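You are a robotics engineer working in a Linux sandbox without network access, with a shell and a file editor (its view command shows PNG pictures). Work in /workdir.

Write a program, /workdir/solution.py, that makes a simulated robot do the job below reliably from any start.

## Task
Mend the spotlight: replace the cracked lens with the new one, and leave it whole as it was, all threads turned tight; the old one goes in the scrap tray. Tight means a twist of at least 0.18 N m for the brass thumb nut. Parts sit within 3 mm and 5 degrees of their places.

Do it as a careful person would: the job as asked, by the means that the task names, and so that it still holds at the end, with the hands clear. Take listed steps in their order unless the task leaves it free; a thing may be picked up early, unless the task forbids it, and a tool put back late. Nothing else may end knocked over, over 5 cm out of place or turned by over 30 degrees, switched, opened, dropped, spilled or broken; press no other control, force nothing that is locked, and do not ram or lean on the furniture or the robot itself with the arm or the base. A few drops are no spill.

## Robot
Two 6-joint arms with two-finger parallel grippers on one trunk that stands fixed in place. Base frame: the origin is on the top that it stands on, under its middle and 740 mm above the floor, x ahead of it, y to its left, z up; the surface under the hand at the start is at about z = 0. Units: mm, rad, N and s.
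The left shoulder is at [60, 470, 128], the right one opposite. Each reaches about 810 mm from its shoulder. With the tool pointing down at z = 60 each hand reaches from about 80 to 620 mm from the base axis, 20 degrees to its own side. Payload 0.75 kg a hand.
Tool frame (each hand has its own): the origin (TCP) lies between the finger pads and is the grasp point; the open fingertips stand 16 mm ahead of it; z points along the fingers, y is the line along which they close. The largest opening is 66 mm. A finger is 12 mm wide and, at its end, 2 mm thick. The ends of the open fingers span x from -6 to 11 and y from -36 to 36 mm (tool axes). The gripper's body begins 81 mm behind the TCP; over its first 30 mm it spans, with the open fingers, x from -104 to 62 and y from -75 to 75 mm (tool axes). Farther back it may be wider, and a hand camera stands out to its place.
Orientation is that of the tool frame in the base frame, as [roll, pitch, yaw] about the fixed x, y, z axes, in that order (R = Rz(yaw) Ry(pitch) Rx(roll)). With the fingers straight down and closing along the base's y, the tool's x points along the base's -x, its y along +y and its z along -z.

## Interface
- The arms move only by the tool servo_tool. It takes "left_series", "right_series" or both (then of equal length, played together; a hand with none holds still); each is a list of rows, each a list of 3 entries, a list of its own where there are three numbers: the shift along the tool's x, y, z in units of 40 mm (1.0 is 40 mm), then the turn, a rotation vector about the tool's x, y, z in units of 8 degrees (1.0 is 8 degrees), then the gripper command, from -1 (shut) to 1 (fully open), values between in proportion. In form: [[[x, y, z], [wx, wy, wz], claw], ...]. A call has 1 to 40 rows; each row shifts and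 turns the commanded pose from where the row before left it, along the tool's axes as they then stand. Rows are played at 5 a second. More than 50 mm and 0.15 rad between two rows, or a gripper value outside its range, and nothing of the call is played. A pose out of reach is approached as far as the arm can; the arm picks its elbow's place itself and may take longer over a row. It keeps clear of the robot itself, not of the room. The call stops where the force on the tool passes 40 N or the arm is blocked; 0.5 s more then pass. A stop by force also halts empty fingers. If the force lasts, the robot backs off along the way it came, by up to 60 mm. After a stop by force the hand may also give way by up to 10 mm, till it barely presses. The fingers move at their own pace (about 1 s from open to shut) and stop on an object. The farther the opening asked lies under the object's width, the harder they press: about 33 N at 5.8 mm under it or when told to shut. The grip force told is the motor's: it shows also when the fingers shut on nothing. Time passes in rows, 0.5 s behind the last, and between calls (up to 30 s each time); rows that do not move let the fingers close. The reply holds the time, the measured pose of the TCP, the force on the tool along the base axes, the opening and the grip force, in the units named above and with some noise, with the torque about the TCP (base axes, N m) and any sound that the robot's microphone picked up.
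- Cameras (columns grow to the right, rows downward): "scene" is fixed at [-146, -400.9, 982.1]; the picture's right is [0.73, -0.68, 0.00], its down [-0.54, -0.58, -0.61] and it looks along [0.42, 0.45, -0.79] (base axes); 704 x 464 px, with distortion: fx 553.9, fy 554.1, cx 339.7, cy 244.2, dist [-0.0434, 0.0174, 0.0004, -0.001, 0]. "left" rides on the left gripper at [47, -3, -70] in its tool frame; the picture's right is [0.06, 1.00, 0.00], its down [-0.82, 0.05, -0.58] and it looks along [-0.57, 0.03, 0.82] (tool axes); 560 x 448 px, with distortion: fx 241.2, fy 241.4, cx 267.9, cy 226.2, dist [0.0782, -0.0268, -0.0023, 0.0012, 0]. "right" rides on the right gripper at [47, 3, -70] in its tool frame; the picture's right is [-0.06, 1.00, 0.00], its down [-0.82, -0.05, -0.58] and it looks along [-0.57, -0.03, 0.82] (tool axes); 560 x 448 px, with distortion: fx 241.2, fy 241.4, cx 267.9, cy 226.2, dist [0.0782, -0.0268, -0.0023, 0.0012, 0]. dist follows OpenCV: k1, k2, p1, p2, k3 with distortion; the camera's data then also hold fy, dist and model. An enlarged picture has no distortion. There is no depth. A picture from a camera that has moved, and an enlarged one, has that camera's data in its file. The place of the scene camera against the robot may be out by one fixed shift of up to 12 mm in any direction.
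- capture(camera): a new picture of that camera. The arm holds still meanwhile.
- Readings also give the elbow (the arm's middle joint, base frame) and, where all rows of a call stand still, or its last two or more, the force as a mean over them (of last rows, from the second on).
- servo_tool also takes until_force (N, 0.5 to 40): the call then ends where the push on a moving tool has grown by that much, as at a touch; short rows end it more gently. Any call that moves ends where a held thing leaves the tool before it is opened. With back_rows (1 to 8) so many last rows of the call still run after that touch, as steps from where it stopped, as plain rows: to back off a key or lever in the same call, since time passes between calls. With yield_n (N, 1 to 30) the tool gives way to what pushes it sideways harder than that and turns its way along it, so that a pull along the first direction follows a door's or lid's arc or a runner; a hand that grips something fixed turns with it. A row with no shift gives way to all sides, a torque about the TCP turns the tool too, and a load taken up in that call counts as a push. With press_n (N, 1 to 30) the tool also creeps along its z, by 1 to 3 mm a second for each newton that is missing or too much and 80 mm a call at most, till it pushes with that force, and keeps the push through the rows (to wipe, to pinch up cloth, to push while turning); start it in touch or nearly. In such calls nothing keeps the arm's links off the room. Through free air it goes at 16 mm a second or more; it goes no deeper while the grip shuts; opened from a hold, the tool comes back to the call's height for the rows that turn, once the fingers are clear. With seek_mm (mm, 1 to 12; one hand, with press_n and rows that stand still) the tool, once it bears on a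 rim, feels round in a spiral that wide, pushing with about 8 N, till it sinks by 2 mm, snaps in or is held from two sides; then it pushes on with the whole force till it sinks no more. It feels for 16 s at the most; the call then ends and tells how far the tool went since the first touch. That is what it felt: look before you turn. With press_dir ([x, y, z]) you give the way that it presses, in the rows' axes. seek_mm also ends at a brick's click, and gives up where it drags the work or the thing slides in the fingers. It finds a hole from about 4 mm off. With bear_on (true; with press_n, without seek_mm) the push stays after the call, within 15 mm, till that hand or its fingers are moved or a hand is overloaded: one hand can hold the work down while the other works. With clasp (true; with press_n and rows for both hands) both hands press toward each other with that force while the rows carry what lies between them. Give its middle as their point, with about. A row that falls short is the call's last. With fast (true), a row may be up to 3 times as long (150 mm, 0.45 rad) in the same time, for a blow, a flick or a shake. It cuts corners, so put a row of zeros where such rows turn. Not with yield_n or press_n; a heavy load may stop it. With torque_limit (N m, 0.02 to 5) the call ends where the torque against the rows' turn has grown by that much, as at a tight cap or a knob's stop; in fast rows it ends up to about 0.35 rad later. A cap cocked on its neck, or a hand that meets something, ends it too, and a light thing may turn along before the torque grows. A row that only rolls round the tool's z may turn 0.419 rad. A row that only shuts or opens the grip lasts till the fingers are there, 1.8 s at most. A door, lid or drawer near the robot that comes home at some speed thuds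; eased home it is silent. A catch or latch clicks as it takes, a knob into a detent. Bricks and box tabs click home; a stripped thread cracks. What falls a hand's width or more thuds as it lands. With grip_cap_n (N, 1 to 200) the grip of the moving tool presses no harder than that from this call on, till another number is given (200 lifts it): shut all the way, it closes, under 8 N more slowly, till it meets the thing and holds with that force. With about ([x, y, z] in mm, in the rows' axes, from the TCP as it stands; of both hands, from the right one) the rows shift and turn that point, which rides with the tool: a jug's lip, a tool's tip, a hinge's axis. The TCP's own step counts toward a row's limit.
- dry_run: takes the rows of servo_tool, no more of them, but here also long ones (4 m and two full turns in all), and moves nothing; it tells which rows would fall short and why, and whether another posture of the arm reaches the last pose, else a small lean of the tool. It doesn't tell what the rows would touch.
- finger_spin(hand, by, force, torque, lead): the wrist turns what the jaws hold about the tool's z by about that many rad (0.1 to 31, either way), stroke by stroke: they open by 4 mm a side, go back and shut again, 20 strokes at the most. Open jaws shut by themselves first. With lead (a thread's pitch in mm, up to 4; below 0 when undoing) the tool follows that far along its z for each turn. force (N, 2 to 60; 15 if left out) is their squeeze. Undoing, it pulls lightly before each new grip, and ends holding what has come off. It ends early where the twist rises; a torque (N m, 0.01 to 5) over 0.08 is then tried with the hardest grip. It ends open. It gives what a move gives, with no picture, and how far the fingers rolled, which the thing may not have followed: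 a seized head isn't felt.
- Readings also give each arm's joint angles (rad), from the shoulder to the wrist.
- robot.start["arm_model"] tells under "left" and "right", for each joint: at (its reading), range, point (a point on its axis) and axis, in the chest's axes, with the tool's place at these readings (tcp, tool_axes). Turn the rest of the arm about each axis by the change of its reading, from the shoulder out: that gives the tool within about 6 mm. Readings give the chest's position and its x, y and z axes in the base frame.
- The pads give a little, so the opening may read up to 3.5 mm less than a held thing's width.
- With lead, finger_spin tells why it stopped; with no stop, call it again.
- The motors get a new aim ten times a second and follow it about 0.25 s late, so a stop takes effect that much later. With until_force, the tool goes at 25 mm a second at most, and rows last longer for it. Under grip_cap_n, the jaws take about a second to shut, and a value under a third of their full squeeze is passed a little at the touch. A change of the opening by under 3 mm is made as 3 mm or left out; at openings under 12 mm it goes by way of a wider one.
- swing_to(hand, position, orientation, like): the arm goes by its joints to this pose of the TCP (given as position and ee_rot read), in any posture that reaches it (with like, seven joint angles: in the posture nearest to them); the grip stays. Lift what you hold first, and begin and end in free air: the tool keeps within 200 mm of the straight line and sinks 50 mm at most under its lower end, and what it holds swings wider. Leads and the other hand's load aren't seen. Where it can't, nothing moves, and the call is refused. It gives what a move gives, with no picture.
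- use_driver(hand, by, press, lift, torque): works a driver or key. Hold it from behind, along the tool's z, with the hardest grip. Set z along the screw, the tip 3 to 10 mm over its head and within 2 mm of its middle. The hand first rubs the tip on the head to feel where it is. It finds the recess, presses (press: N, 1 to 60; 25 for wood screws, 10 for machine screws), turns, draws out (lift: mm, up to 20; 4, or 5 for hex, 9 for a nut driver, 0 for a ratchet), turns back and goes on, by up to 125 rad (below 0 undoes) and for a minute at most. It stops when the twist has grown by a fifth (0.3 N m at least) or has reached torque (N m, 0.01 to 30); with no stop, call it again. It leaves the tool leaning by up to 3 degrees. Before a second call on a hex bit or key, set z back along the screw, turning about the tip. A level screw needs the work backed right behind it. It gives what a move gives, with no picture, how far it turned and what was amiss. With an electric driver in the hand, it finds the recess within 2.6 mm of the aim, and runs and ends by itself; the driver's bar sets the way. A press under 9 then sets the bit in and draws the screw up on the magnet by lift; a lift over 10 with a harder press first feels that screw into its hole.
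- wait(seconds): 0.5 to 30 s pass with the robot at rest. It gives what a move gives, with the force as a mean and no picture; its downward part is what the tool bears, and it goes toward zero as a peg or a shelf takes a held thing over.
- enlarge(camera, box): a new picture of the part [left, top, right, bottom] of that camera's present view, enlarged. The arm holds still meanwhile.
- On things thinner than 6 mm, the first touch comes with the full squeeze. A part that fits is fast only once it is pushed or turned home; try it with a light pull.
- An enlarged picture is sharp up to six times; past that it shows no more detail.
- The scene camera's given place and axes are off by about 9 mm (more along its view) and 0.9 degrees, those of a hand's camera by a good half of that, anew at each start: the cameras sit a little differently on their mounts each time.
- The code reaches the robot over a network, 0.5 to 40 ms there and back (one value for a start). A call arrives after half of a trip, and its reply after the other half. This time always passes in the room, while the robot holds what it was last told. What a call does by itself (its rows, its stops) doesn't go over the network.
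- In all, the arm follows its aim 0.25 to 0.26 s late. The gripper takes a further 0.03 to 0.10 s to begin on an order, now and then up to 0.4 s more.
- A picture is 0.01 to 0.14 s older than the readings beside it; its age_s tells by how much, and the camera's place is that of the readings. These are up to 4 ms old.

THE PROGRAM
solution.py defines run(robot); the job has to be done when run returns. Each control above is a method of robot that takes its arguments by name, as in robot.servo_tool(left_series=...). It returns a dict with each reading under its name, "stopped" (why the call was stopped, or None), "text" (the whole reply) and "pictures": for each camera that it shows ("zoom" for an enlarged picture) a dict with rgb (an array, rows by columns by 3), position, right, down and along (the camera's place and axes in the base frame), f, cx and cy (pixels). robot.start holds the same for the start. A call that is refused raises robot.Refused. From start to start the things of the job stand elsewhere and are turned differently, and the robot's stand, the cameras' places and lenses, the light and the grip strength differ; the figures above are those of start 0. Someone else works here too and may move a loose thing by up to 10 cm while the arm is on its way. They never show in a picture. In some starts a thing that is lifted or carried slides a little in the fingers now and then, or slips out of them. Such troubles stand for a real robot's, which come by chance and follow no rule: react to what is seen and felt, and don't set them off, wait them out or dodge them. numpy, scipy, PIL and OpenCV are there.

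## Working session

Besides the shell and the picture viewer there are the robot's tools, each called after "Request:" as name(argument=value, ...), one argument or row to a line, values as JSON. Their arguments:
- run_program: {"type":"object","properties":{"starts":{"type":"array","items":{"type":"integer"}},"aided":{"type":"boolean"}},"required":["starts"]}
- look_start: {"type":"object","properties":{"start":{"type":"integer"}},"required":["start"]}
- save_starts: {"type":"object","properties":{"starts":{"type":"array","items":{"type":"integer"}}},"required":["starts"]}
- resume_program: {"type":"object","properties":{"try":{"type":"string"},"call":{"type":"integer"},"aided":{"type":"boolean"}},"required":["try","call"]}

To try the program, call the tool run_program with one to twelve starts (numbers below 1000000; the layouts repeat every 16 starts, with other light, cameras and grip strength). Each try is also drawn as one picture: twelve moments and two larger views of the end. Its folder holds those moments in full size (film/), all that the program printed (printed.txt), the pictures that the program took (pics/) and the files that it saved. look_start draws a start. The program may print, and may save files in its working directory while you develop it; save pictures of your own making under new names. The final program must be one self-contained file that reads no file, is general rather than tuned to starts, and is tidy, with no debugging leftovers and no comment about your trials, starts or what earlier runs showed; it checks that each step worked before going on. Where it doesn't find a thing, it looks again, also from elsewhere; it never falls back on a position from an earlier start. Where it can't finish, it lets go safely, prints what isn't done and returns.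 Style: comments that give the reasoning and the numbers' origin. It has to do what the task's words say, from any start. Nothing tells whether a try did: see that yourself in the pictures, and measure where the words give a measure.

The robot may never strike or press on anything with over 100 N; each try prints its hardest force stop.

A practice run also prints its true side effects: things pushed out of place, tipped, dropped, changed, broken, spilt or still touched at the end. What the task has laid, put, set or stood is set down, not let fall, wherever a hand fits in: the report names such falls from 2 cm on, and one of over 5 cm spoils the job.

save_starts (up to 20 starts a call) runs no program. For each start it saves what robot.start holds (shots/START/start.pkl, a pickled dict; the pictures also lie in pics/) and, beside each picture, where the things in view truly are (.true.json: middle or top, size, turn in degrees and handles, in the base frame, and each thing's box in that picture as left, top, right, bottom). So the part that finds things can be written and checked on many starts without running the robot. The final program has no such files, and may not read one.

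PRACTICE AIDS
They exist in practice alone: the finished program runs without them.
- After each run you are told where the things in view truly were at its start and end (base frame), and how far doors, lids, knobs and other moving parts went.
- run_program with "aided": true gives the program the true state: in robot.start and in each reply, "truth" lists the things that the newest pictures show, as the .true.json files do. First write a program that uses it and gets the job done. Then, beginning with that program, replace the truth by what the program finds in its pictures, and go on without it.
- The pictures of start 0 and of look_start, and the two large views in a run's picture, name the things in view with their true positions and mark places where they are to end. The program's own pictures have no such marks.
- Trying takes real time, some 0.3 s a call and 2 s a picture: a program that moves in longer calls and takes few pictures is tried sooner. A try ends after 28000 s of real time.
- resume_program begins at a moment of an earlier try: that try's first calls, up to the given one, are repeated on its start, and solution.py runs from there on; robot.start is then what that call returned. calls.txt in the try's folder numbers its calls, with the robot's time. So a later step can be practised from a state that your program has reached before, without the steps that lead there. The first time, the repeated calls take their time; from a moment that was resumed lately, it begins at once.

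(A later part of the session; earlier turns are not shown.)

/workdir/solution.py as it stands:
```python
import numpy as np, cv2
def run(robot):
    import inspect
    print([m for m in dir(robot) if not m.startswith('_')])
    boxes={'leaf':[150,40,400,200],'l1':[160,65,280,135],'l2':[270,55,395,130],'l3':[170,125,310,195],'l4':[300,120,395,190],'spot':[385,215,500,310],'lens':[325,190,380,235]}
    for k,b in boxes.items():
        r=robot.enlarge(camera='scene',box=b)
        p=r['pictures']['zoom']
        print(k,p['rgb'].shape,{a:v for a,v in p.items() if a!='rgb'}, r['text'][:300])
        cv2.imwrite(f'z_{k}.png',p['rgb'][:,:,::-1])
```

```bash
cd /workdir; ls -R runs/002_start10; cd runs/002_start10; python3 - <<'E'
import cv2,numpy as np,glob
f=lambda k:cv2.imread(glob.glob(f'**/z_{k}.png',recursive=True)[0])
cv2.imwrite('/workdir/pics/a.png',np.vstack([np.hstack([f('l1'),f('l2')]),np.hstack([f('l3'),f('l4')])]))
cv2.imwrite('/workdir/pics/b.png',np.hstack([f('spot'),f('lens')]))
E
```

```text
runs/002_start10:
calls.txt
film
film.png
pics
printed.txt
solution.py
z_l1.png
z_l2.png
z_l3.png
z_l4.png
z_leaf.png
z_lens.png
z_spot.png

runs/002_start10/film:
00_0s.png
01_0s.png
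02_0s.png
03_0s.png
04_0s.png
05_0s.png
06_0s.png
07_0s.png
08_0s.png
09_0s.png
10_0s.png
11_0s.png

runs/002_start10/pics:
000_left.json
000_left.png
000_right.json
000_right.png
000_scene.json
000_scene.png
001_zoom.json
001_zoom.png
002_zoom.json
002_zoom.png
003_zoom.json
003_zoom.png
004_zoom.json
004_zoom.png
005_zoom.json
005_zoom.png
006_zoom.json
006_zoom.png
007_zoom.json
007_zoom.png
```

View /workdir/pics/a.png

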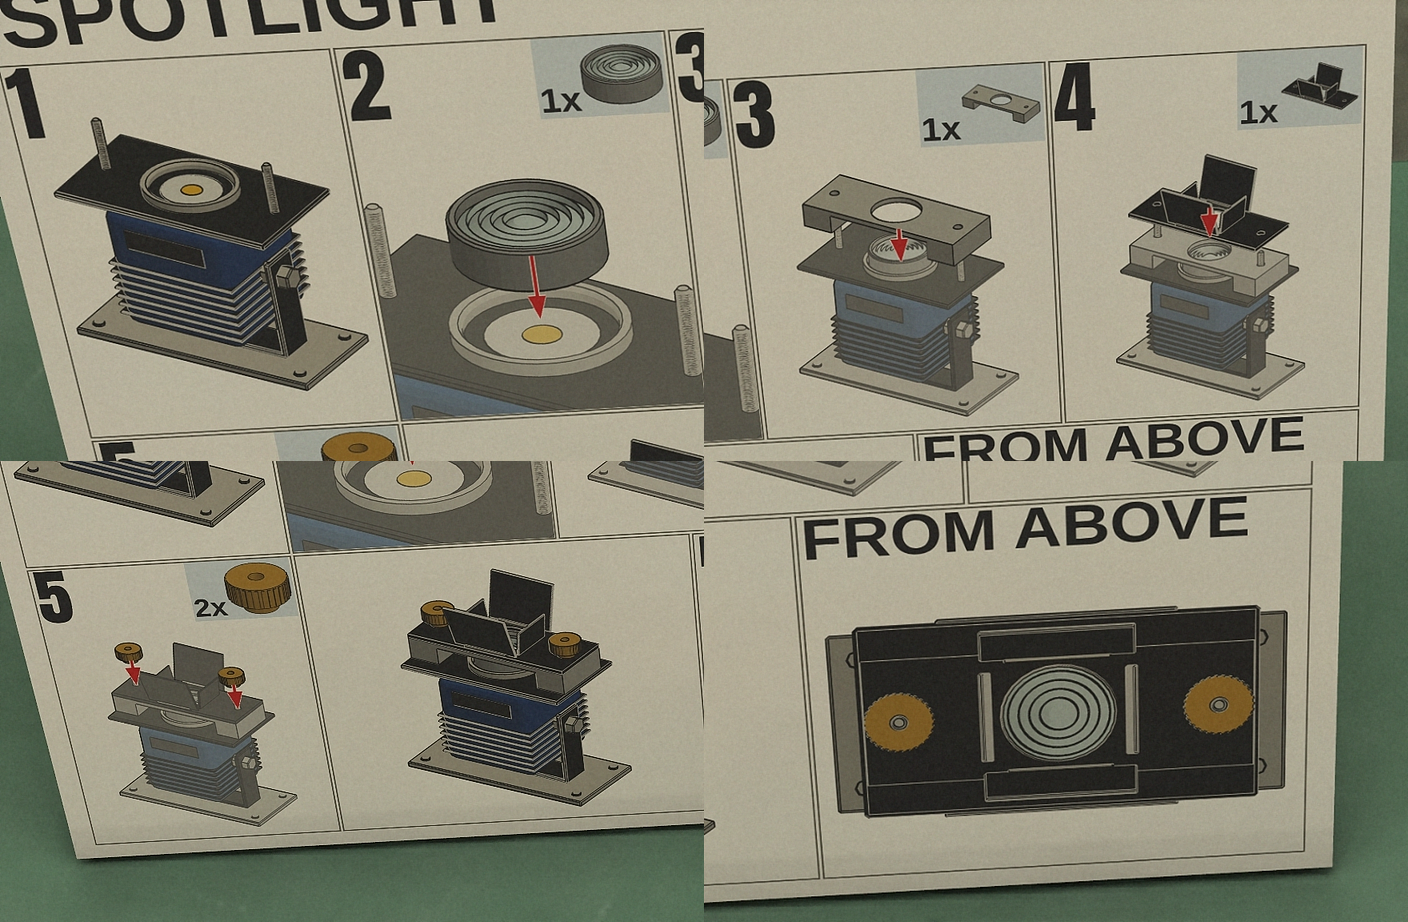

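View /workdir/pics/b.png

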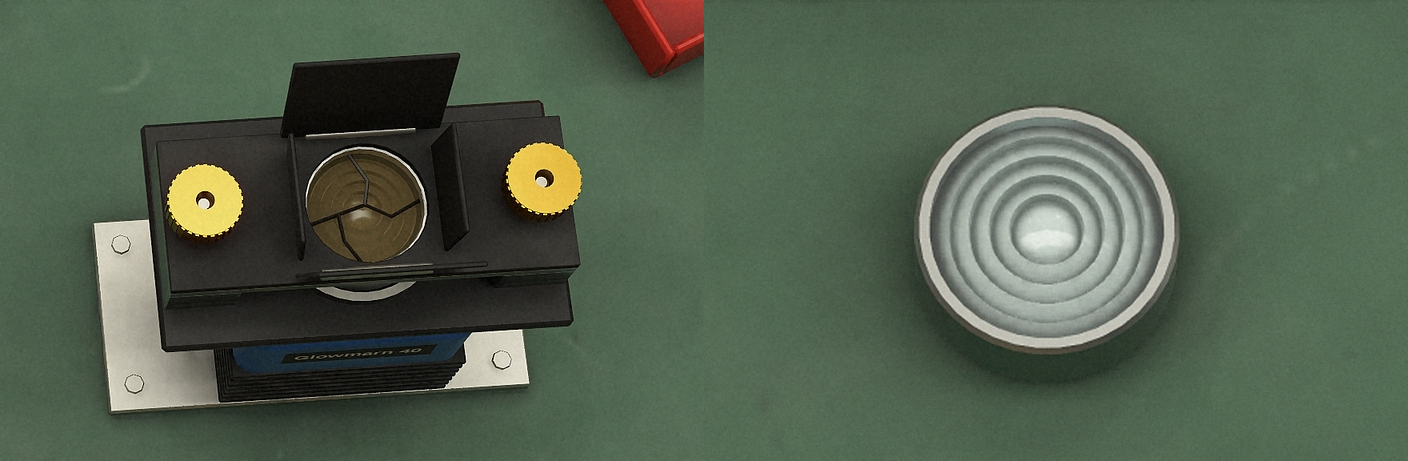

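```bash
mkdir -p /workdir/dev; cd /workdir; cat > dev/lib0.py <<'E'
import numpy as np, cv2, pickle, time
from scipy.spatial.transform import Rotation as Rot
np.set_printoptions(precision=2,suppress=True,linewidth=200)
def pose(r,h='right'):
    T=np.eye(4);T[:3,:3]=Rot.from_euler('xyz',r[h+'_ee_rot']).as_matrix();T[:3,3]=r[h+'_position'];return T
def down(p,yaw=0,tilt=(0,0,0)):
    T=np.eye(4);T[:3,:3]=Rot.from_rotvec(np.radians(tilt)).as_matrix()@Rot.from_euler('z',yaw,degrees=True).as_matrix()@np.diag([-1.,1,-1]);T[:3,3]=p;return T
def rows(A,B,claw,step=30,turn=0.12,nmin=1):
    d=B[:3,3]-A[:3,3];w=Rot.from_matrix(A[:3,:3].T@B[:3,:3]).as_rotvec()
    n=int(max(nmin,np.ceil(np.linalg.norm(d)/step),np.ceil(np.linalg.norm(w)/turn)))
    out=[];R=A[:3,:3].copy()
    for i in range(n):
        out.append([list(map(float,R.T@d/n/40)),list(map(float,w/n/np.radians(8))),float(claw)])
        R=R@Rot.from_rotvec(w/n).as_matrix()
    return out
def err(A,B):
    return B[:3,3]-A[:3,3],np.degrees(Rot.from_matrix(B[:3,:3]@A[:3,:3].T).as_rotvec())
E
cat dev/lib0.py > solution.py; cat >> solution.py <<'E'
def run(robot):
    r=robot.start; C=pose(r); log=[]
    def rep(tag,r,C):
        print(tag,'t',r['time'],'err',*err(C,pose(r)),'F',r['right_wrist_force'],'M',r['right_moment'],r['stopped'],list(r.get('pictures',{})))
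    for i in range(3):
        r=robot.servo_tool(right_series=[[[0,0,0],[0,0,0],1]]); rep('zero',r,C)
    print(r['text'])
    def go(T,tag,claw=1):
        nonlocal C,r
        r=robot.servo_tool(right_series=rows(C,T,claw)); C=T; rep(tag,r,C)
    def shot(tag):
        p=robot.capture(camera='right'); log.append((tag,dict(r),p)); print(p['text'][:200])
    go(down([310,-80,270],0),'a'); shot('a')
    for i in range(3):
        r=robot.servo_tool(right_series=[[[0,0,0],[0,0,0],1]]); rep('zero',r,C)
    go(down([290,-80,240],0),'b'); shot('b')
    for d in [(1,0,0)]*5+[(-1,0,0)]*5+[(0,1,0)]*5+[(0,-1,0)]*5+[(0,0,1)]*5+[(0,0,-1)]*5:
        T=C.copy();T[:3,3]+=d;go(T,str(d))
    go(down([290,-80,240],90),'c'); shot('c')
    go(down([290,-80,240],0),'d'); shot('d')
    go(down([290,-80,240],-90),'e'); shot('e')
    print(r['text'])
    go(down([290,-80,240],0),'f',0); shot('f')
    go(down([290,-80,240],0),'g',-1); shot('g')
    pickle.dump(log,open('log.pkl','wb'))
E
```

```text
(no output)
```

Request:
run_program(
  starts=[10],
)

```text
start 10: the program ran to its end; ended at 44 s after 50 calls; force stops 0; side effects: none; picture: runs/003_start10/film.png
truly, at the start (base frame, mm): new lens middle [432.0, 71.0, 9.0], turned -49.0 degrees; lens retainer middle [290.0, -80.0, 137.0], turned -90.0 degrees; light shade middle [290.0, -80.0, 174.0], turned -90.0 degrees; brass thumb nut middle [290.0, -20.0, 160.0], turned -90.0 degrees; brass thumb nut middle [290.0, -140.0, 160.0], turned -90.0 degrees; cracked lens middle [290.0, -80.0, 134.0], turned -90.0 degrees; scrap tray top [461.0, -279.0, 4.0], turned -67.0 degrees; scrap tray middle [461.0, -279.0, 15.0], turned -67.0 degrees; stopwatch middle [160.0, 340.0, 9.0], turned -78.0 degrees
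truly, at the end (base frame, mm): new lens middle [432.0, 71.0, 9.0], turned -49.0 degrees; lens retainer middle [290.0, -80.0, 137.0], turned -90.0 degrees; light shade middle [290.0, -80.0, 174.0], turned -90.0 degrees; brass thumb nut middle [290.0, -20.0, 160.0], turned -90.0 degrees; brass thumb nut middle [290.0, -140.0, 160.0], turned -90.0 degrees; cracked lens middle [290.0, -80.0, 134.0], turned -90.0 degrees; scrap tray top [461.0, -279.0, 4.0], turned -67.0 degrees; scrap tray middle [461.0, -279.0, 15.0], turned -67.0 degrees; stopwatch middle [160.0, 340.0, 9.0], turned -78.0 degrees; leaflet middle [596.0, 198.0, 133.0], turned -90.0 degrees
  0.11  0.21] F [6.5, 9.4, 4.7] M [0.01, 0.04, 0.05] None []
(0, -1, 0) t 22.4 err [ 3.   3.9 -5.7] [-0.72  0.11  0.21] F [5.9, 9.4, 4.9] M [-0.02, 0.01, 0.06] None []
(0, 0, 1) t 23.1 err [ 2.8  3.6 -6.7] [-0.78  0.11  0.21] F [5.1, 8.1, 2.2] M [0.11, -0.03, 0.06] None []
(0, 0, 1) t 23.9 err [ 2.5  3.1 -7.6] [-0.89  0.23  0.21] F [3.7, 6.9, 0.4] M [0.12, -0.02, 0.02] None []
(0, 0, 1) t 24.6 err [ 2.2  2.1 -8.4] [-1.12  0.28  0.21] F [-0.1, 0.0, -2.4] M [0.08, -0.06, 0.08] None []
(0, 0, 1) t 25.3 err [ 1.9  1.7 -9.3] [-1.24  0.4   0.21] F [2.4, 2.7, -1.7] M [0.1, -0.02, 0.11] None []
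(0, 0, 1) t 26.1 err [ 1.3  1.1 -9. ] [-1.3   0.4   0.21] F [-2.2, -2.7, -4.8] M [0.09, -0.02, 0.04] None []
(0, 0, -1) t 26.8 err [ 1.6  1.6 -7.8] [-1.18  0.28  0.21] F [3.9, 7.0, 1.2] M [-0.1, 0.05, 0.03] None []
(0, 0, -1) t 27.5 err [ 2.3  2.4 -6.8] [-0.89  0.17  0.21] F [5.7, 10.3, 3.4] M [-0.07, 0.09, 0.04] None []
(0, 0, -1) t 28.3 err [ 2.4  2.8 -5.7] [-0.78  0.11  0.21] F [5.5, 8.3, 4.3] M [-0.09, 0.08, 0.0] None []
(0, 0, -1) t 29.0 err [ 2.2  2.6 -6.9] [-0.89  0.17  0.21] F [6.4, 12.9, 4.3] M [-0.1, 0.08, 0.06] None []
(0, 0, -1) t 29.8 err [ 2.4  2.9 -6.4] [-0.89  0.11  0.21] F [7.3, 11.1, 4.6] M [-0.13, 0.09, 0.05] None []
c t 33.1 err [ 2.1  2.  -6.8] [-1.09  0.1  -0.59] F [5.9, 10.9, 5.0] M [-0.13, 0.1, -0.09] None []
taken
d t 36.5 err [ 2.1  1.1 -6.8] [-1.12 -0.    0.32] F [3.9, 6.5, 2.0] M [-0.08, 0.08, 0.12] None []
taken
e t 39.8 err [ 1.9  1.  -5.1] [-1.09  0.09  0.18] F [-3.0, -7.0, -4.7] M [0.11, 0.0, 0.12] None []
taken
time: 39.8
left_position: [301.4, 470.6, 345.2]
left_ee_rot: [-3.141, -0.013, 3.138]
left_wrist_force: [0.2, 0.3, 0.1]
left_moment: [0.0, 0.02, 0.04]
left_width: 66.0
left_grip_force: 0.0
left_joint angles: [-0.003, -0.307, 0.0, 1.492, 0.0, 1.97, -0.007]
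left_elbow: [25.9, 470.0, 432.2]
right_position: [291.9, -79.0, 234.9]
right_ee_rot: [-3.14, 0.019, 1.574]
right_wrist_force: [-3.0, -7.0, -4.7]
right_moment: [0.11, 0.0, 0.12]
right_width: 66.0
right_grip_force: 0.1
right_joint angles: [1.04, 0.36, 0.0, 1.054, -0.009, 1.744, 2.604]
right_elbow: [142.0, -331.0, 388.1]
right joints allow a turn about the tool's z of: [0.349, -5.585]
chest position: [0.1, 0.0, 128.1]
chest axes: [[1.0, 0.0, 0.0], [0.0, 1.0, 0.0], [0.0, 0.0, 1.0]]
f t 43.2 err [ 1.8  1.1 -6.8] [-1.01  0.01 -0.78] F [2.2, 3.7, 1.5] M [0.11, -0.02, -0.12] None []
taken
g t 44.4 err [ 1.1  0.9 -6.3] [-1.12  0.17 -0.03] F [0.9, 2.0, -1.1] M [-0.06, 0.1, -0.11] None []
taken
```

```bash
cd /workdir/runs/003_start10; grep -v -e '^left' -e '^chest' -e taken printed.txt | head -52 | cut -c1-130; ls pics; python3 - <<'E'
import cv2,numpy as np,glob
f=[cv2.imread(x) for x in sorted(glob.glob('pics/*right.png'))[1:]]
print(len(f))
cv2.imwrite('/workdir/pics/a.png',np.vstack([np.hstack([f[0],f[1],f[2]]),np.hstack([f[4],f[5],f[6]])]))
E
```

```text
zero t 0.8 err [ 0.5 -0.5  0. ] [-0.11 -0.06  0.  ] F [2.1, 1.1, 2.8] M [-0.03, 0.14, 0.08] None []
zero t 1.5 err [ 0.5 -0.5 -0.1] [-0.11 -0.06  0.  ] F [1.6, 0.0, 2.9] M [0.0, 0.1, 0.03] None []
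zero t 2.2 err [ 0.4 -0.5 -0.1] [-0.11 -0.06  0.  ] F [0.8, 0.9, 2.5] M [-0.04, 0.11, 0.04] None []
time: 2.2
right_position: [310.2, -282.7, 350.4]
right_ee_rot: [-3.127, -0.011, -3.14]
right_wrist_force: [0.8, 0.9, 2.5]
right_mean force: [2.03, 0.88, 2.22]
right_moment: [-0.04, 0.11, 0.04]
right_width: 66.0
right_grip_force: 0.0
right_joint angles: [0.646, -0.061, 0.0, 1.223, -0.005, 1.997, 0.642]
right_elbow: [93.2, -445.0, 431.0]
right joints allow a turn about the tool's z of: [2.269, -3.665]
a t 4.4 err [ 0.4  0.4 -2.7] [-0.49  0.11  0.38] F [-6.9, -12.6, -7.9] M [0.08, -0.03, 0.11] None []
zero t 5.2 err [ 0.7  0.9 -2.4] [-0.49 -0.    0.38] F [-6.5, -11.7, -8.5] M [0.13, 0.01, 0.1] None []
zero t 5.9 err [ 0.7  1.2 -2.2] [-0.38 -0.    0.38] F [-7.0, -12.0, -7.8] M [0.1, -0.03, 0.13] None []
zero t 6.6 err [ 0.7  1.2 -2.1] [-0.38 -0.    0.38] F [-6.4, -11.1, -7.9] M [0.12, -0.04, 0.09] None []
b t 7.6 err [ 3.9  4.4 -9.1] [-1.01  0.23  0.32] F [7.3, 11.0, 4.9] M [-0.04, 0.07, 0.09] None []
(1, 0, 0) t 8.3 err [ 2.6  4.1 -9.3] [-0.89  0.23  0.32] F [8.0, 11.6, 4.8] M [-0.06, 0.06, 0.12] None []
(1, 0, 0) t 9.1 err [ 1.8  3.4 -9.4] [-1.12  0.28  0.32] F [0.4, 0.8, -2.3] M [0.07, -0.03, 0.08] None []
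(1, 0, 0) t 9.8 err [ 0.8  3.4 -9.2] [-1.12  0.28  0.32] F [0.9, 2.2, -1.8] M [0.14, 0.0, 0.02] None []
(1, 0, 0) t 10.6 err [-0.3  3.2 -9. ] [-1.24  0.28  0.32] F [-0.8, 0.2, -3.0] M [0.12, -0.03, -0.05] None []
(1, 0, 0) t 11.3 err [-1.7  3.3 -8.2] [-1.18  0.4   0.32] F [-2.4, -4.2, -5.2] M [0.1, -0.02, -0.07] None []
(-1, 0, 0) t 12.0 err [-0.6  3.2 -7.9] [-1.18  0.4   0.32] F [-0.1, -0.3, -2.4] M [0.09, 0.0, -0.02] None []
(-1, 0, 0) t 12.8 err [ 0.5  3.3 -7.7] [-1.12  0.28  0.27] F [4.4, 6.0, 1.4] M [-0.04, 0.09, 0.01] None []
(-1, 0, 0) t 13.5 err [ 1.4  3.2 -7.7] [-1.12  0.28  0.27] F [3.2, 6.7, 0.6] M [-0.06, 0.08, 0.02] None []
(-1, 0, 0) t 14.2 err [ 2.6  3.3 -7.2] [-0.89  0.17  0.32] F [6.7, 12.5, 5.0] M [-0.09, 0.09, 0.08] None []
(-1, 0, 0) t 15.0 err [ 3.5  3.1 -7. ] [-0.89  0.17  0.32] F [6.4, 11.1, 4.6] M [0.01, 0.07, 0.07] None []
(0, 1, 0) t 15.7 err [ 3.4  2.1 -7. ] [-0.89  0.17  0.32] F [5.8, 7.5, 3.4] M [-0.06, 0.09, 0.11] None []
(0, 1, 0) t 16.5 err [ 3.4  1.1 -6.9] [-0.89  0.17  0.32] F [2.3, 2.7, -0.2] M [0.05, 0.01, 0.1] None []
(0, 1, 0) t 17.2 err [ 3.3  0.1 -6.8] [-0.89  0.17  0.32] F [1.9, 2.4, 0.0] M [0.04, 0.02, 0.1] None []
(0, 1, 0) t 17.9 err [ 3.2 -1.1 -6.7] [-0.89  0.17  0.21] F [-1.2, -3.2, -3.1] M [0.13, -0.01, 0.11] None []
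(0, 1, 0) t 18.7 err [ 3.  -1.4 -5.8] [-0.78  0.06  0.21] F [-3.0, -7.8, -5.9] M [0.11, -0.03, 0.08] None []
(0, -1, 0) t 19.4 err [ 2.9 -0.4 -5.6] [-0.78  0.06  0.21] F [-0.5, -2.9, -1.7] M [0.09, 0.0, 0.11] None []
(0, -1, 0) t 20.2 err [ 3.   0.8 -5.5] [-0.72  0.11  0.21] F [4.8, 6.4, 3.7] M [-0.07, 0.09, 0.05] None []
(0, -1, 0) t 20.9 err [ 3.1  2.  -5.6] [-0.72  0.11  0.21] F [6.1, 9.3, 5.1] M [-0.09, 0.09, 0.09] None []
(0, -1, 0) t 21.6 err [ 3.   2.9 -5.7] [-0.72  0.11  0.21] F [6.5, 9.4, 4.7] M [0.01, 0.04, 0.05] None []
(0, -1, 0) t 22.4 err [ 3.   3.9 -5.7] [-0.72  0.11  0.21] F [5.9, 9.4, 4.9] M [-0.02, 0.01, 0.06] None []
(0, 0, 1) t 23.1 err [ 2.8  3.6 -6.7] [-0.78  0.11  0.21] F [5.1, 8.1, 2.2] M [0.11, -0.03, 0.06] None []
(0, 0, 1) t 23.9 err [ 2.5  3.1 -7.6] [-0.89  0.23  0.21] F [3.7, 6.9, 0.4] M [0.12, -0.02, 0.02] None []
(0, 0, 1) t 24.6 err [ 2.2  2.1 -8.4] [-1.12  0.28  0.21] F [-0.1, 0.0, -2.4] M [0.08, -0.06, 0.08] None []
(0, 0, 1) t 25.3 err [ 1.9  1.7 -9.3] [-1.24  0.4   0.21] F [2.4, 2.7, -1.7] M [0.1, -0.02, 0.11] None []
(0, 0, 1) t 26.1 err [ 1.3  1.1 -9. ] [-1.3   0.4   0.21] F [-2.2, -2.7, -4.8] M [0.09, -0.02, 0.04] None []
(0, 0, -1) t 26.8 err [ 1.6  1.6 -7.8] [-1.18  0.28  0.21] F [3.9, 7.0, 1.2] M [-0.1, 0.05, 0.03] None []
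(0, 0, -1) t 27.5 err [ 2.3  2.4 -6.8] [-0.89  0.17  0.21] F [5.7, 10.3, 3.4] M [-0.07, 0.09, 0.04] None []
(0, 0, -1) t 28.3 err [ 2.4  2.8 -5.7] [-0.78  0.11  0.21] F [5.5, 8.3, 4.3] M [-0.09, 0.08, 0.0] None []
(0, 0, -1) t 29.0 err [ 2.2  2.6 -6.9] [-0.89  0.17  0.21] F [6.4, 12.9, 4.3] M [-0.1, 0.08, 0.06] None []
(0, 0, -1) t 29.8 err [ 2.4  2.9 -6.4] [-0.89  0.11  0.21] F [7.3, 11.1, 4.6] M [-0.13, 0.09, 0.05] None []
c t 33.1 err [ 2.1  2.  -6.8] [-1.09  0.1  -0.59] F [5.9, 10.9, 5.0] M [-0.13, 0.1, -0.09] None []
d t 36.5 err [ 2.1  1.1 -6.8] [-1.12 -0.    0.32] F [3.9, 6.5, 2.0] M [-0.08, 0.08, 0.12] None []
e t 39.8 err [ 1.9  1.  -5.1] [-1.09  0.09  0.18] F [-3.0, -7.0, -4.7] M [0.11, 0.0, 0.12] None []
000_left.json
000_left.png
000_right.json
000_right.png
000_scene.json
000_scene.png
005_right.json
005_right.png
011_right.json
011_right.png
048_right.json
048_right.png
050_right.json
050_right.png
053_right.json
053_right.png
055_right.json
055_right.png
057_right.json
057_right.png
7
```

View /workdir/pics/a.png

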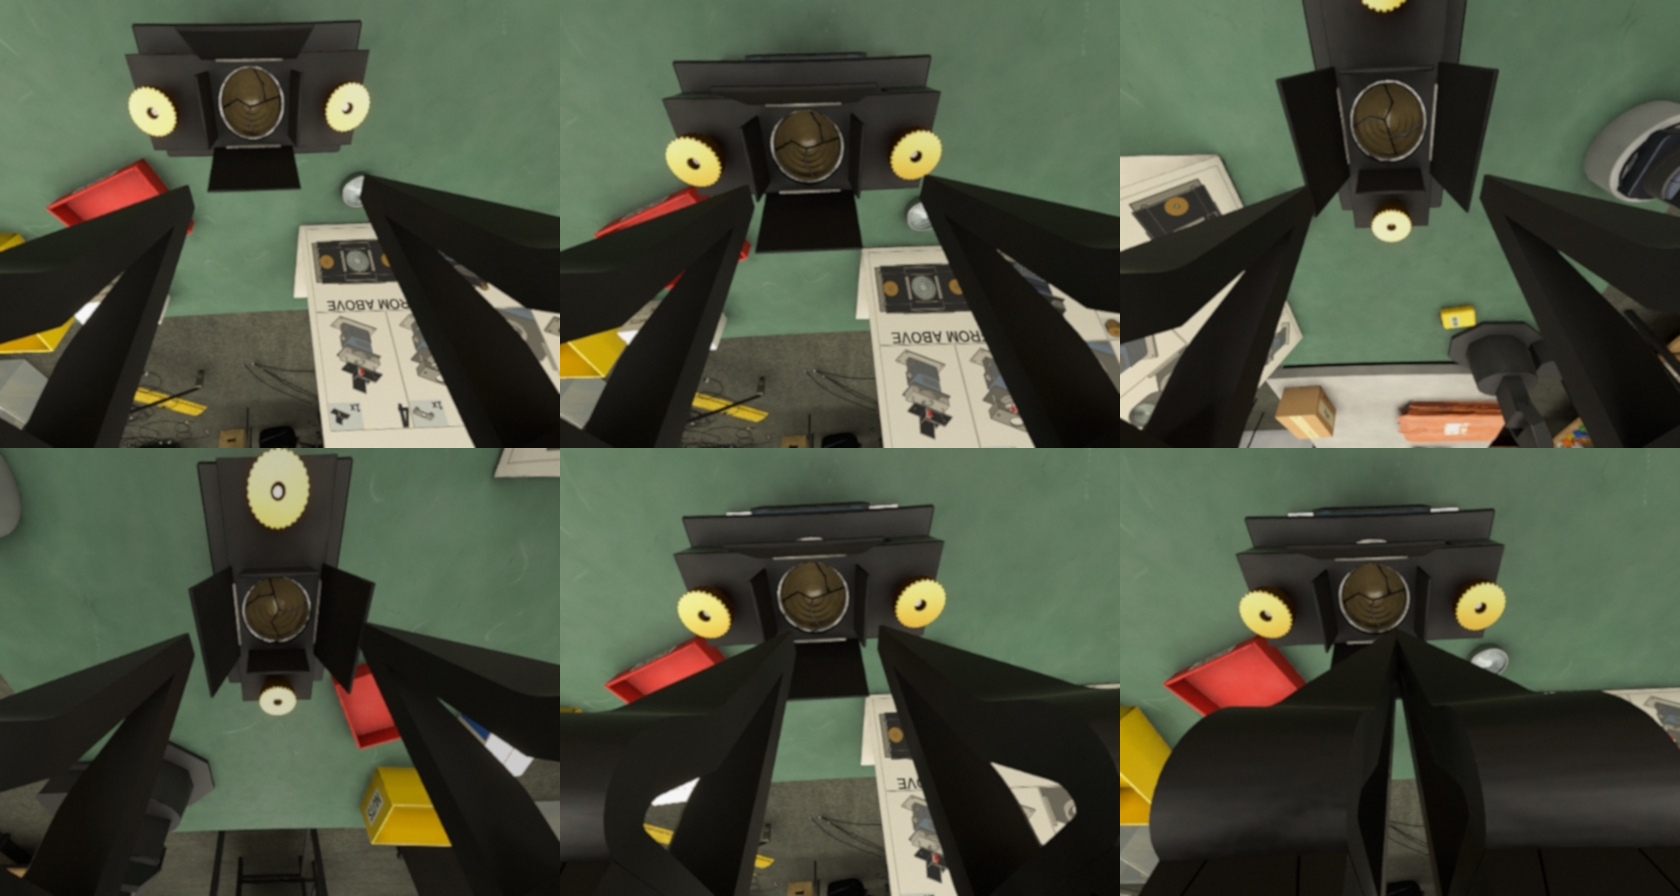

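```bash
cd /workdir; cat >> dev/lib0.py <<'E'
def proj(p,X):
    X=np.atleast_2d(X)-p['position'];x=X@p['right'];y=X@p['down'];z=X@p['along'];x=x/z;y=y/z
    if 'dist' in p:
        k1,k2,p1,p2,k3=p['dist'];r2=x*x+y*y;g=1+k1*r2+k2*r2*r2+k3*r2**3
        x,y=x*g+2*p1*x*y+p2*(r2+2*x*x),y*g+p1*(r2+2*y*y)+2*p2*x*y
    return np.c_[p['f']*x+p['cx'],p.get('fy',p['f'])*y+p['cy']]
class Dev:
    def __init__(s,robot):
        s.robot=robot;s.r=robot.start;s.C=pose(s.r);s.log=[];s.claw=1
    def rep(s,tag):
        r=s.r;print(tag,'t',r['time'],'pos',r['right_position'],'err',*err(s.C,pose(r)),'F',r['right_wrist_force'],'M',r['right_moment'],'w',r['right_width'],r['stopped'])
    def go(s,T,tag='',claw=None,step=30,**k):
        if claw is not None:s.claw=claw
        s.r=s.robot.servo_tool(right_series=rows(s.C,T,s.claw,step=step),**k);s.C=T;s.rep(tag)
    def shot(s,tag,pts=None,cam='right',margin=20):
        p=s.robot.capture(camera=cam)['pictures'][cam];z=None
        if pts is not None:
            u=proj(p,pts);H,W=p['rgb'].shape[:2]
            lo=np.clip(u.min(0)-margin,0,[W,H]);hi=np.clip(u.max(0)+margin,0,[W,H])
            z=s.robot.enlarge(camera=cam,box=[int(lo[0]),int(lo[1]),int(hi[0]),int(hi[1])])['pictures']['zoom']
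        s.log.append(dict(tag=tag,r={k:v for k,v in s.r.items() if k!='pictures'},C=s.C.copy(),p=p,z=z,cam=cam))
        return p,z
    def save(s):
        pickle.dump(s.log,open('log.pkl','wb'))
def boxpts(c,h):
    return np.array([[c[0]+a*h[0],c[1]+b*h[1],c[2]+d*h[2]] for a in(-1,1) for b in(-1,1) for d in(-1,1)])
E
cat dev/lib0.py > solution.py; cat >> solution.py <<'E'
def run(robot):
    d=Dev(robot);B=boxpts([290,-80,160],[40,78,36])
    d.shot('scene',boxpts([290,-80,100],[50,90,100]),'scene',5)
    for i,(p,yaw,t) in enumerate([([290,-80,260],0,(0,0,0)),([260,-80,240],0,(0,0,0)),([335,-80,240],0,(0,0,0)),([290,-130,250],0,(0,0,0)),([290,-40,250],0,(0,0,0)),
        ([290,-100,260],90,(0,0,0)),([240,-110,250],45,(0,0,0)),([290,-60,260],-90,(0,0,0)),([290,-170,200],90,(25,0,0)),([200,-80,190],0,(0,-25,0)),([290,-80,260],0,(0,0,0))]):
        if i>=9: 
            T=d.C.copy();T[2,3]=280;d.go(T);d.go(down([p[0],p[1],280],yaw,t))
        d.go(down(p,yaw,t),str(i));d.shot(str(i),B)
    d.shot('tips',np.array([[290,-80-36,238],[290,-80+36,238]]),margin=30)
    d.save()
E
```

```text
(no output)
```

Request:
run_program(
  starts=[10],
)

```text
start 10: the program ran to its end; ended at 32 s after 41 calls; force stops 0; side effects: none; picture: runs/004_start10/film.png
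truly, at the start (base frame, mm): new lens middle [432.0, 71.0, 9.0], turned -49.0 degrees; lens retainer middle [290.0, -80.0, 137.0], turned -90.0 degrees; light shade middle [290.0, -80.0, 174.0], turned -90.0 degrees; brass thumb nut middle [290.0, -20.0, 160.0], turned -90.0 degrees; brass thumb nut middle [290.0, -140.0, 160.0], turned -90.0 degrees; cracked lens middle [290.0, -80.0, 134.0], turned -90.0 degrees; scrap tray top [461.0, -279.0, 4.0], turned -67.0 degrees; scrap tray middle [461.0, -279.0, 15.0], turned -67.0 degrees; stopwatch middle [160.0, 340.0, 9.0], turned -78.0 degrees
truly, at the end (base frame, mm): new lens middle [432.0, 71.0, 9.0], turned -49.0 degrees; lens retainer middle [290.0, -80.0, 137.0], turned -90.0 degrees; light shade middle [290.0, -80.0, 174.0], turned -90.0 degrees; brass thumb nut middle [290.0, -20.0, 160.0], turned -90.0 degrees; brass thumb nut middle [290.0, -140.0, 160.0], turned -90.0 degrees; cracked lens middle [290.0, -80.0, 134.0], turned -90.0 degrees; scrap tray top [461.0, -279.0, 4.0], turned -67.0 degrees; scrap tray middle [461.0, -279.0, 15.0], turned -67.0 degrees; stopwatch middle [160.0, 340.0, 9.0], turned -78.0 degrees; leaflet middle [596.0, 198.0, 133.0], turned -90.0 degrees
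0 t 2.2 pos [289.6, -81.7, 259.7] err [-0.4 -1.7 -0.3] [-0.84  0.23  0.09] F [-5.6, -10.3, -6.0] M [-0.08, 0.1, 0.13] w 66.0 None
1 t 3.3 pos [264.4, -76.9, 235.1] err [ 4.4  3.1 -4.9] [-1.01  0.17  0.09] F [7.7, 11.6, 4.3] M [-0.08, 0.06, 0.12] w 66.0 None
2 t 4.5 pos [335.3, -81.5, 239.3] err [ 0.3 -1.5 -0.7] [-0.61  0.   -0.32] F [-9.3, -10.9, -6.4] M [0.05, -0.06, -0.11] w 66.0 None
3 t 5.7 pos [295.2, -129.9, 245.3] err [ 5.2  0.1 -4.7] [-0.78  0.23 -0.09] F [8.1, 9.1, 4.8] M [-0.08, -0.01, 0.12] w 66.0 None
4 t 6.9 pos [290.6, -41.2, 245.8] err [ 0.6 -1.2 -4.2] [-0.72 -0.    0.09] F [-6.1, -13.0, -7.4] M [0.04, 0.03, 0.12] w 66.0 None
5 t 10.4 pos [290.3, -96.3, 253.6] err [ 0.3  3.7 -6.4] [-0.8  -0.09 -0.01] F [4.1, 7.6, 3.5] M [0.01, -0.05, -0.11] w 66.0 None
6 t 12.4 pos [244.5, -109.4, 244.8] err [ 4.5  0.6 -5.2] [-1.08  0.05  0.42] F [5.8, 9.8, 4.4] M [-0.12, 0.02, 0.06] w 66.0 None
7 t 17.0 pos [287.7, -59.8, 258.8] err [-2.3  0.2 -1.2] [-0.51 -0.21  0.87] F [-2.6, -5.3, -2.2] M [-0.06, 0.09, 0.14] w 66.0 None
8 t 23.1 pos [290.6, -167.8, 199.4] err [ 0.6  2.2 -0.6] [-0.42 -0.19 -0.16] F [4.6, 5.7, 1.3] M [-0.02, -0.04, -0.14] w 66.0 None
 t 24.3 pos [289.0, -167.9, 274.3] err [-1.   2.1 -5.7] [-0.82  0.55  0.64] F [-0.4, -0.1, -4.6] M [0.07, -0.03, 0.09] w 66.0 None
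 t 27.6 pos [200.5, -81.6, 277.7] err [ 0.5 -1.6 -2.3] [-0.65 -0.21  0.3 ] F [-0.4, -9.3, -5.8] M [0.05, 0.05, 0.14] w 66.0 None
9 t 28.9 pos [199.9, -79.0, 193.2] err [-0.1  1.   3.2] [ 0.08 -0.38  0.13] F [0.0, 1.5, 2.8] M [-0.16, 0.07, 0.06] w 66.0 None
 t 30.1 pos [200.7, -81.7, 270.9] err [ 0.7 -1.7 -9.1] [-0.96 -0.33 -0.13] F [0.1, -4.7, -4.0] M [0.1, -0.04, -0.04] w 66.0 None
 t 31.4 pos [289.3, -81.3, 278.5] err [-0.7 -1.3 -1.5] [-0.67 -0.69 -0.32] F [-6.6, -9.6, -7.1] M [0.02, -0.07, -0.14] w 66.0 None
10 t 32.2 pos [290.8, -77.1, 251.6] err [ 0.8  2.9 -8.4] [-1.24 -0.23 -0.03] F [6.5, 12.7, 5.8] M [-0.12, -0.02, -0.1] w 66.0 None
```

```bash
cd /workdir; cat > dev/mont.py <<'E'
import sys,pickle,cv2,numpy as np,glob
def load(run):
    return pickle.load(open(glob.glob(f'/workdir/runs/{run}*/log.pkl')[0],'rb'))
def mont(ims,cols,out,gamma=1.0,scale=1.0):
    H=max(i.shape[0] for i in ims);W=max(i.shape[1] for i in ims)
    rows=(len(ims)+cols-1)//cols;M=np.zeros((rows*H,cols*W,3),np.uint8)
    for k,i in enumerate(ims):
        M[k//cols*H:k//cols*H+i.shape[0],k%cols*W:k%cols*W+i.shape[1]]=i
    if gamma!=1:M=(255*(M/255.)**gamma).astype(np.uint8)
    if scale!=1:M=cv2.resize(M,None,fx=scale,fy=scale,interpolation=cv2.INTER_AREA if scale<1 else cv2.INTER_CUBIC)
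    cv2.imwrite(out,M[:,:,::-1])
if __name__=='__main__':
    L=load(sys.argv[1]);cols=int(sys.argv[2]);g=float(sys.argv[3]);ims=[]
    for a in sys.argv[4:]:
        k='z' if a[-1]=='z' else 'p';ims.append(L[int(a.rstrip('z'))][k]['rgb'])
    mont(ims,cols,'/workdir/pics/a.png',g)
E
python3 dev/mont.py 004 3 0.6 1z 2z 6z 9z 10z 12z
```

```text
(no output)
```

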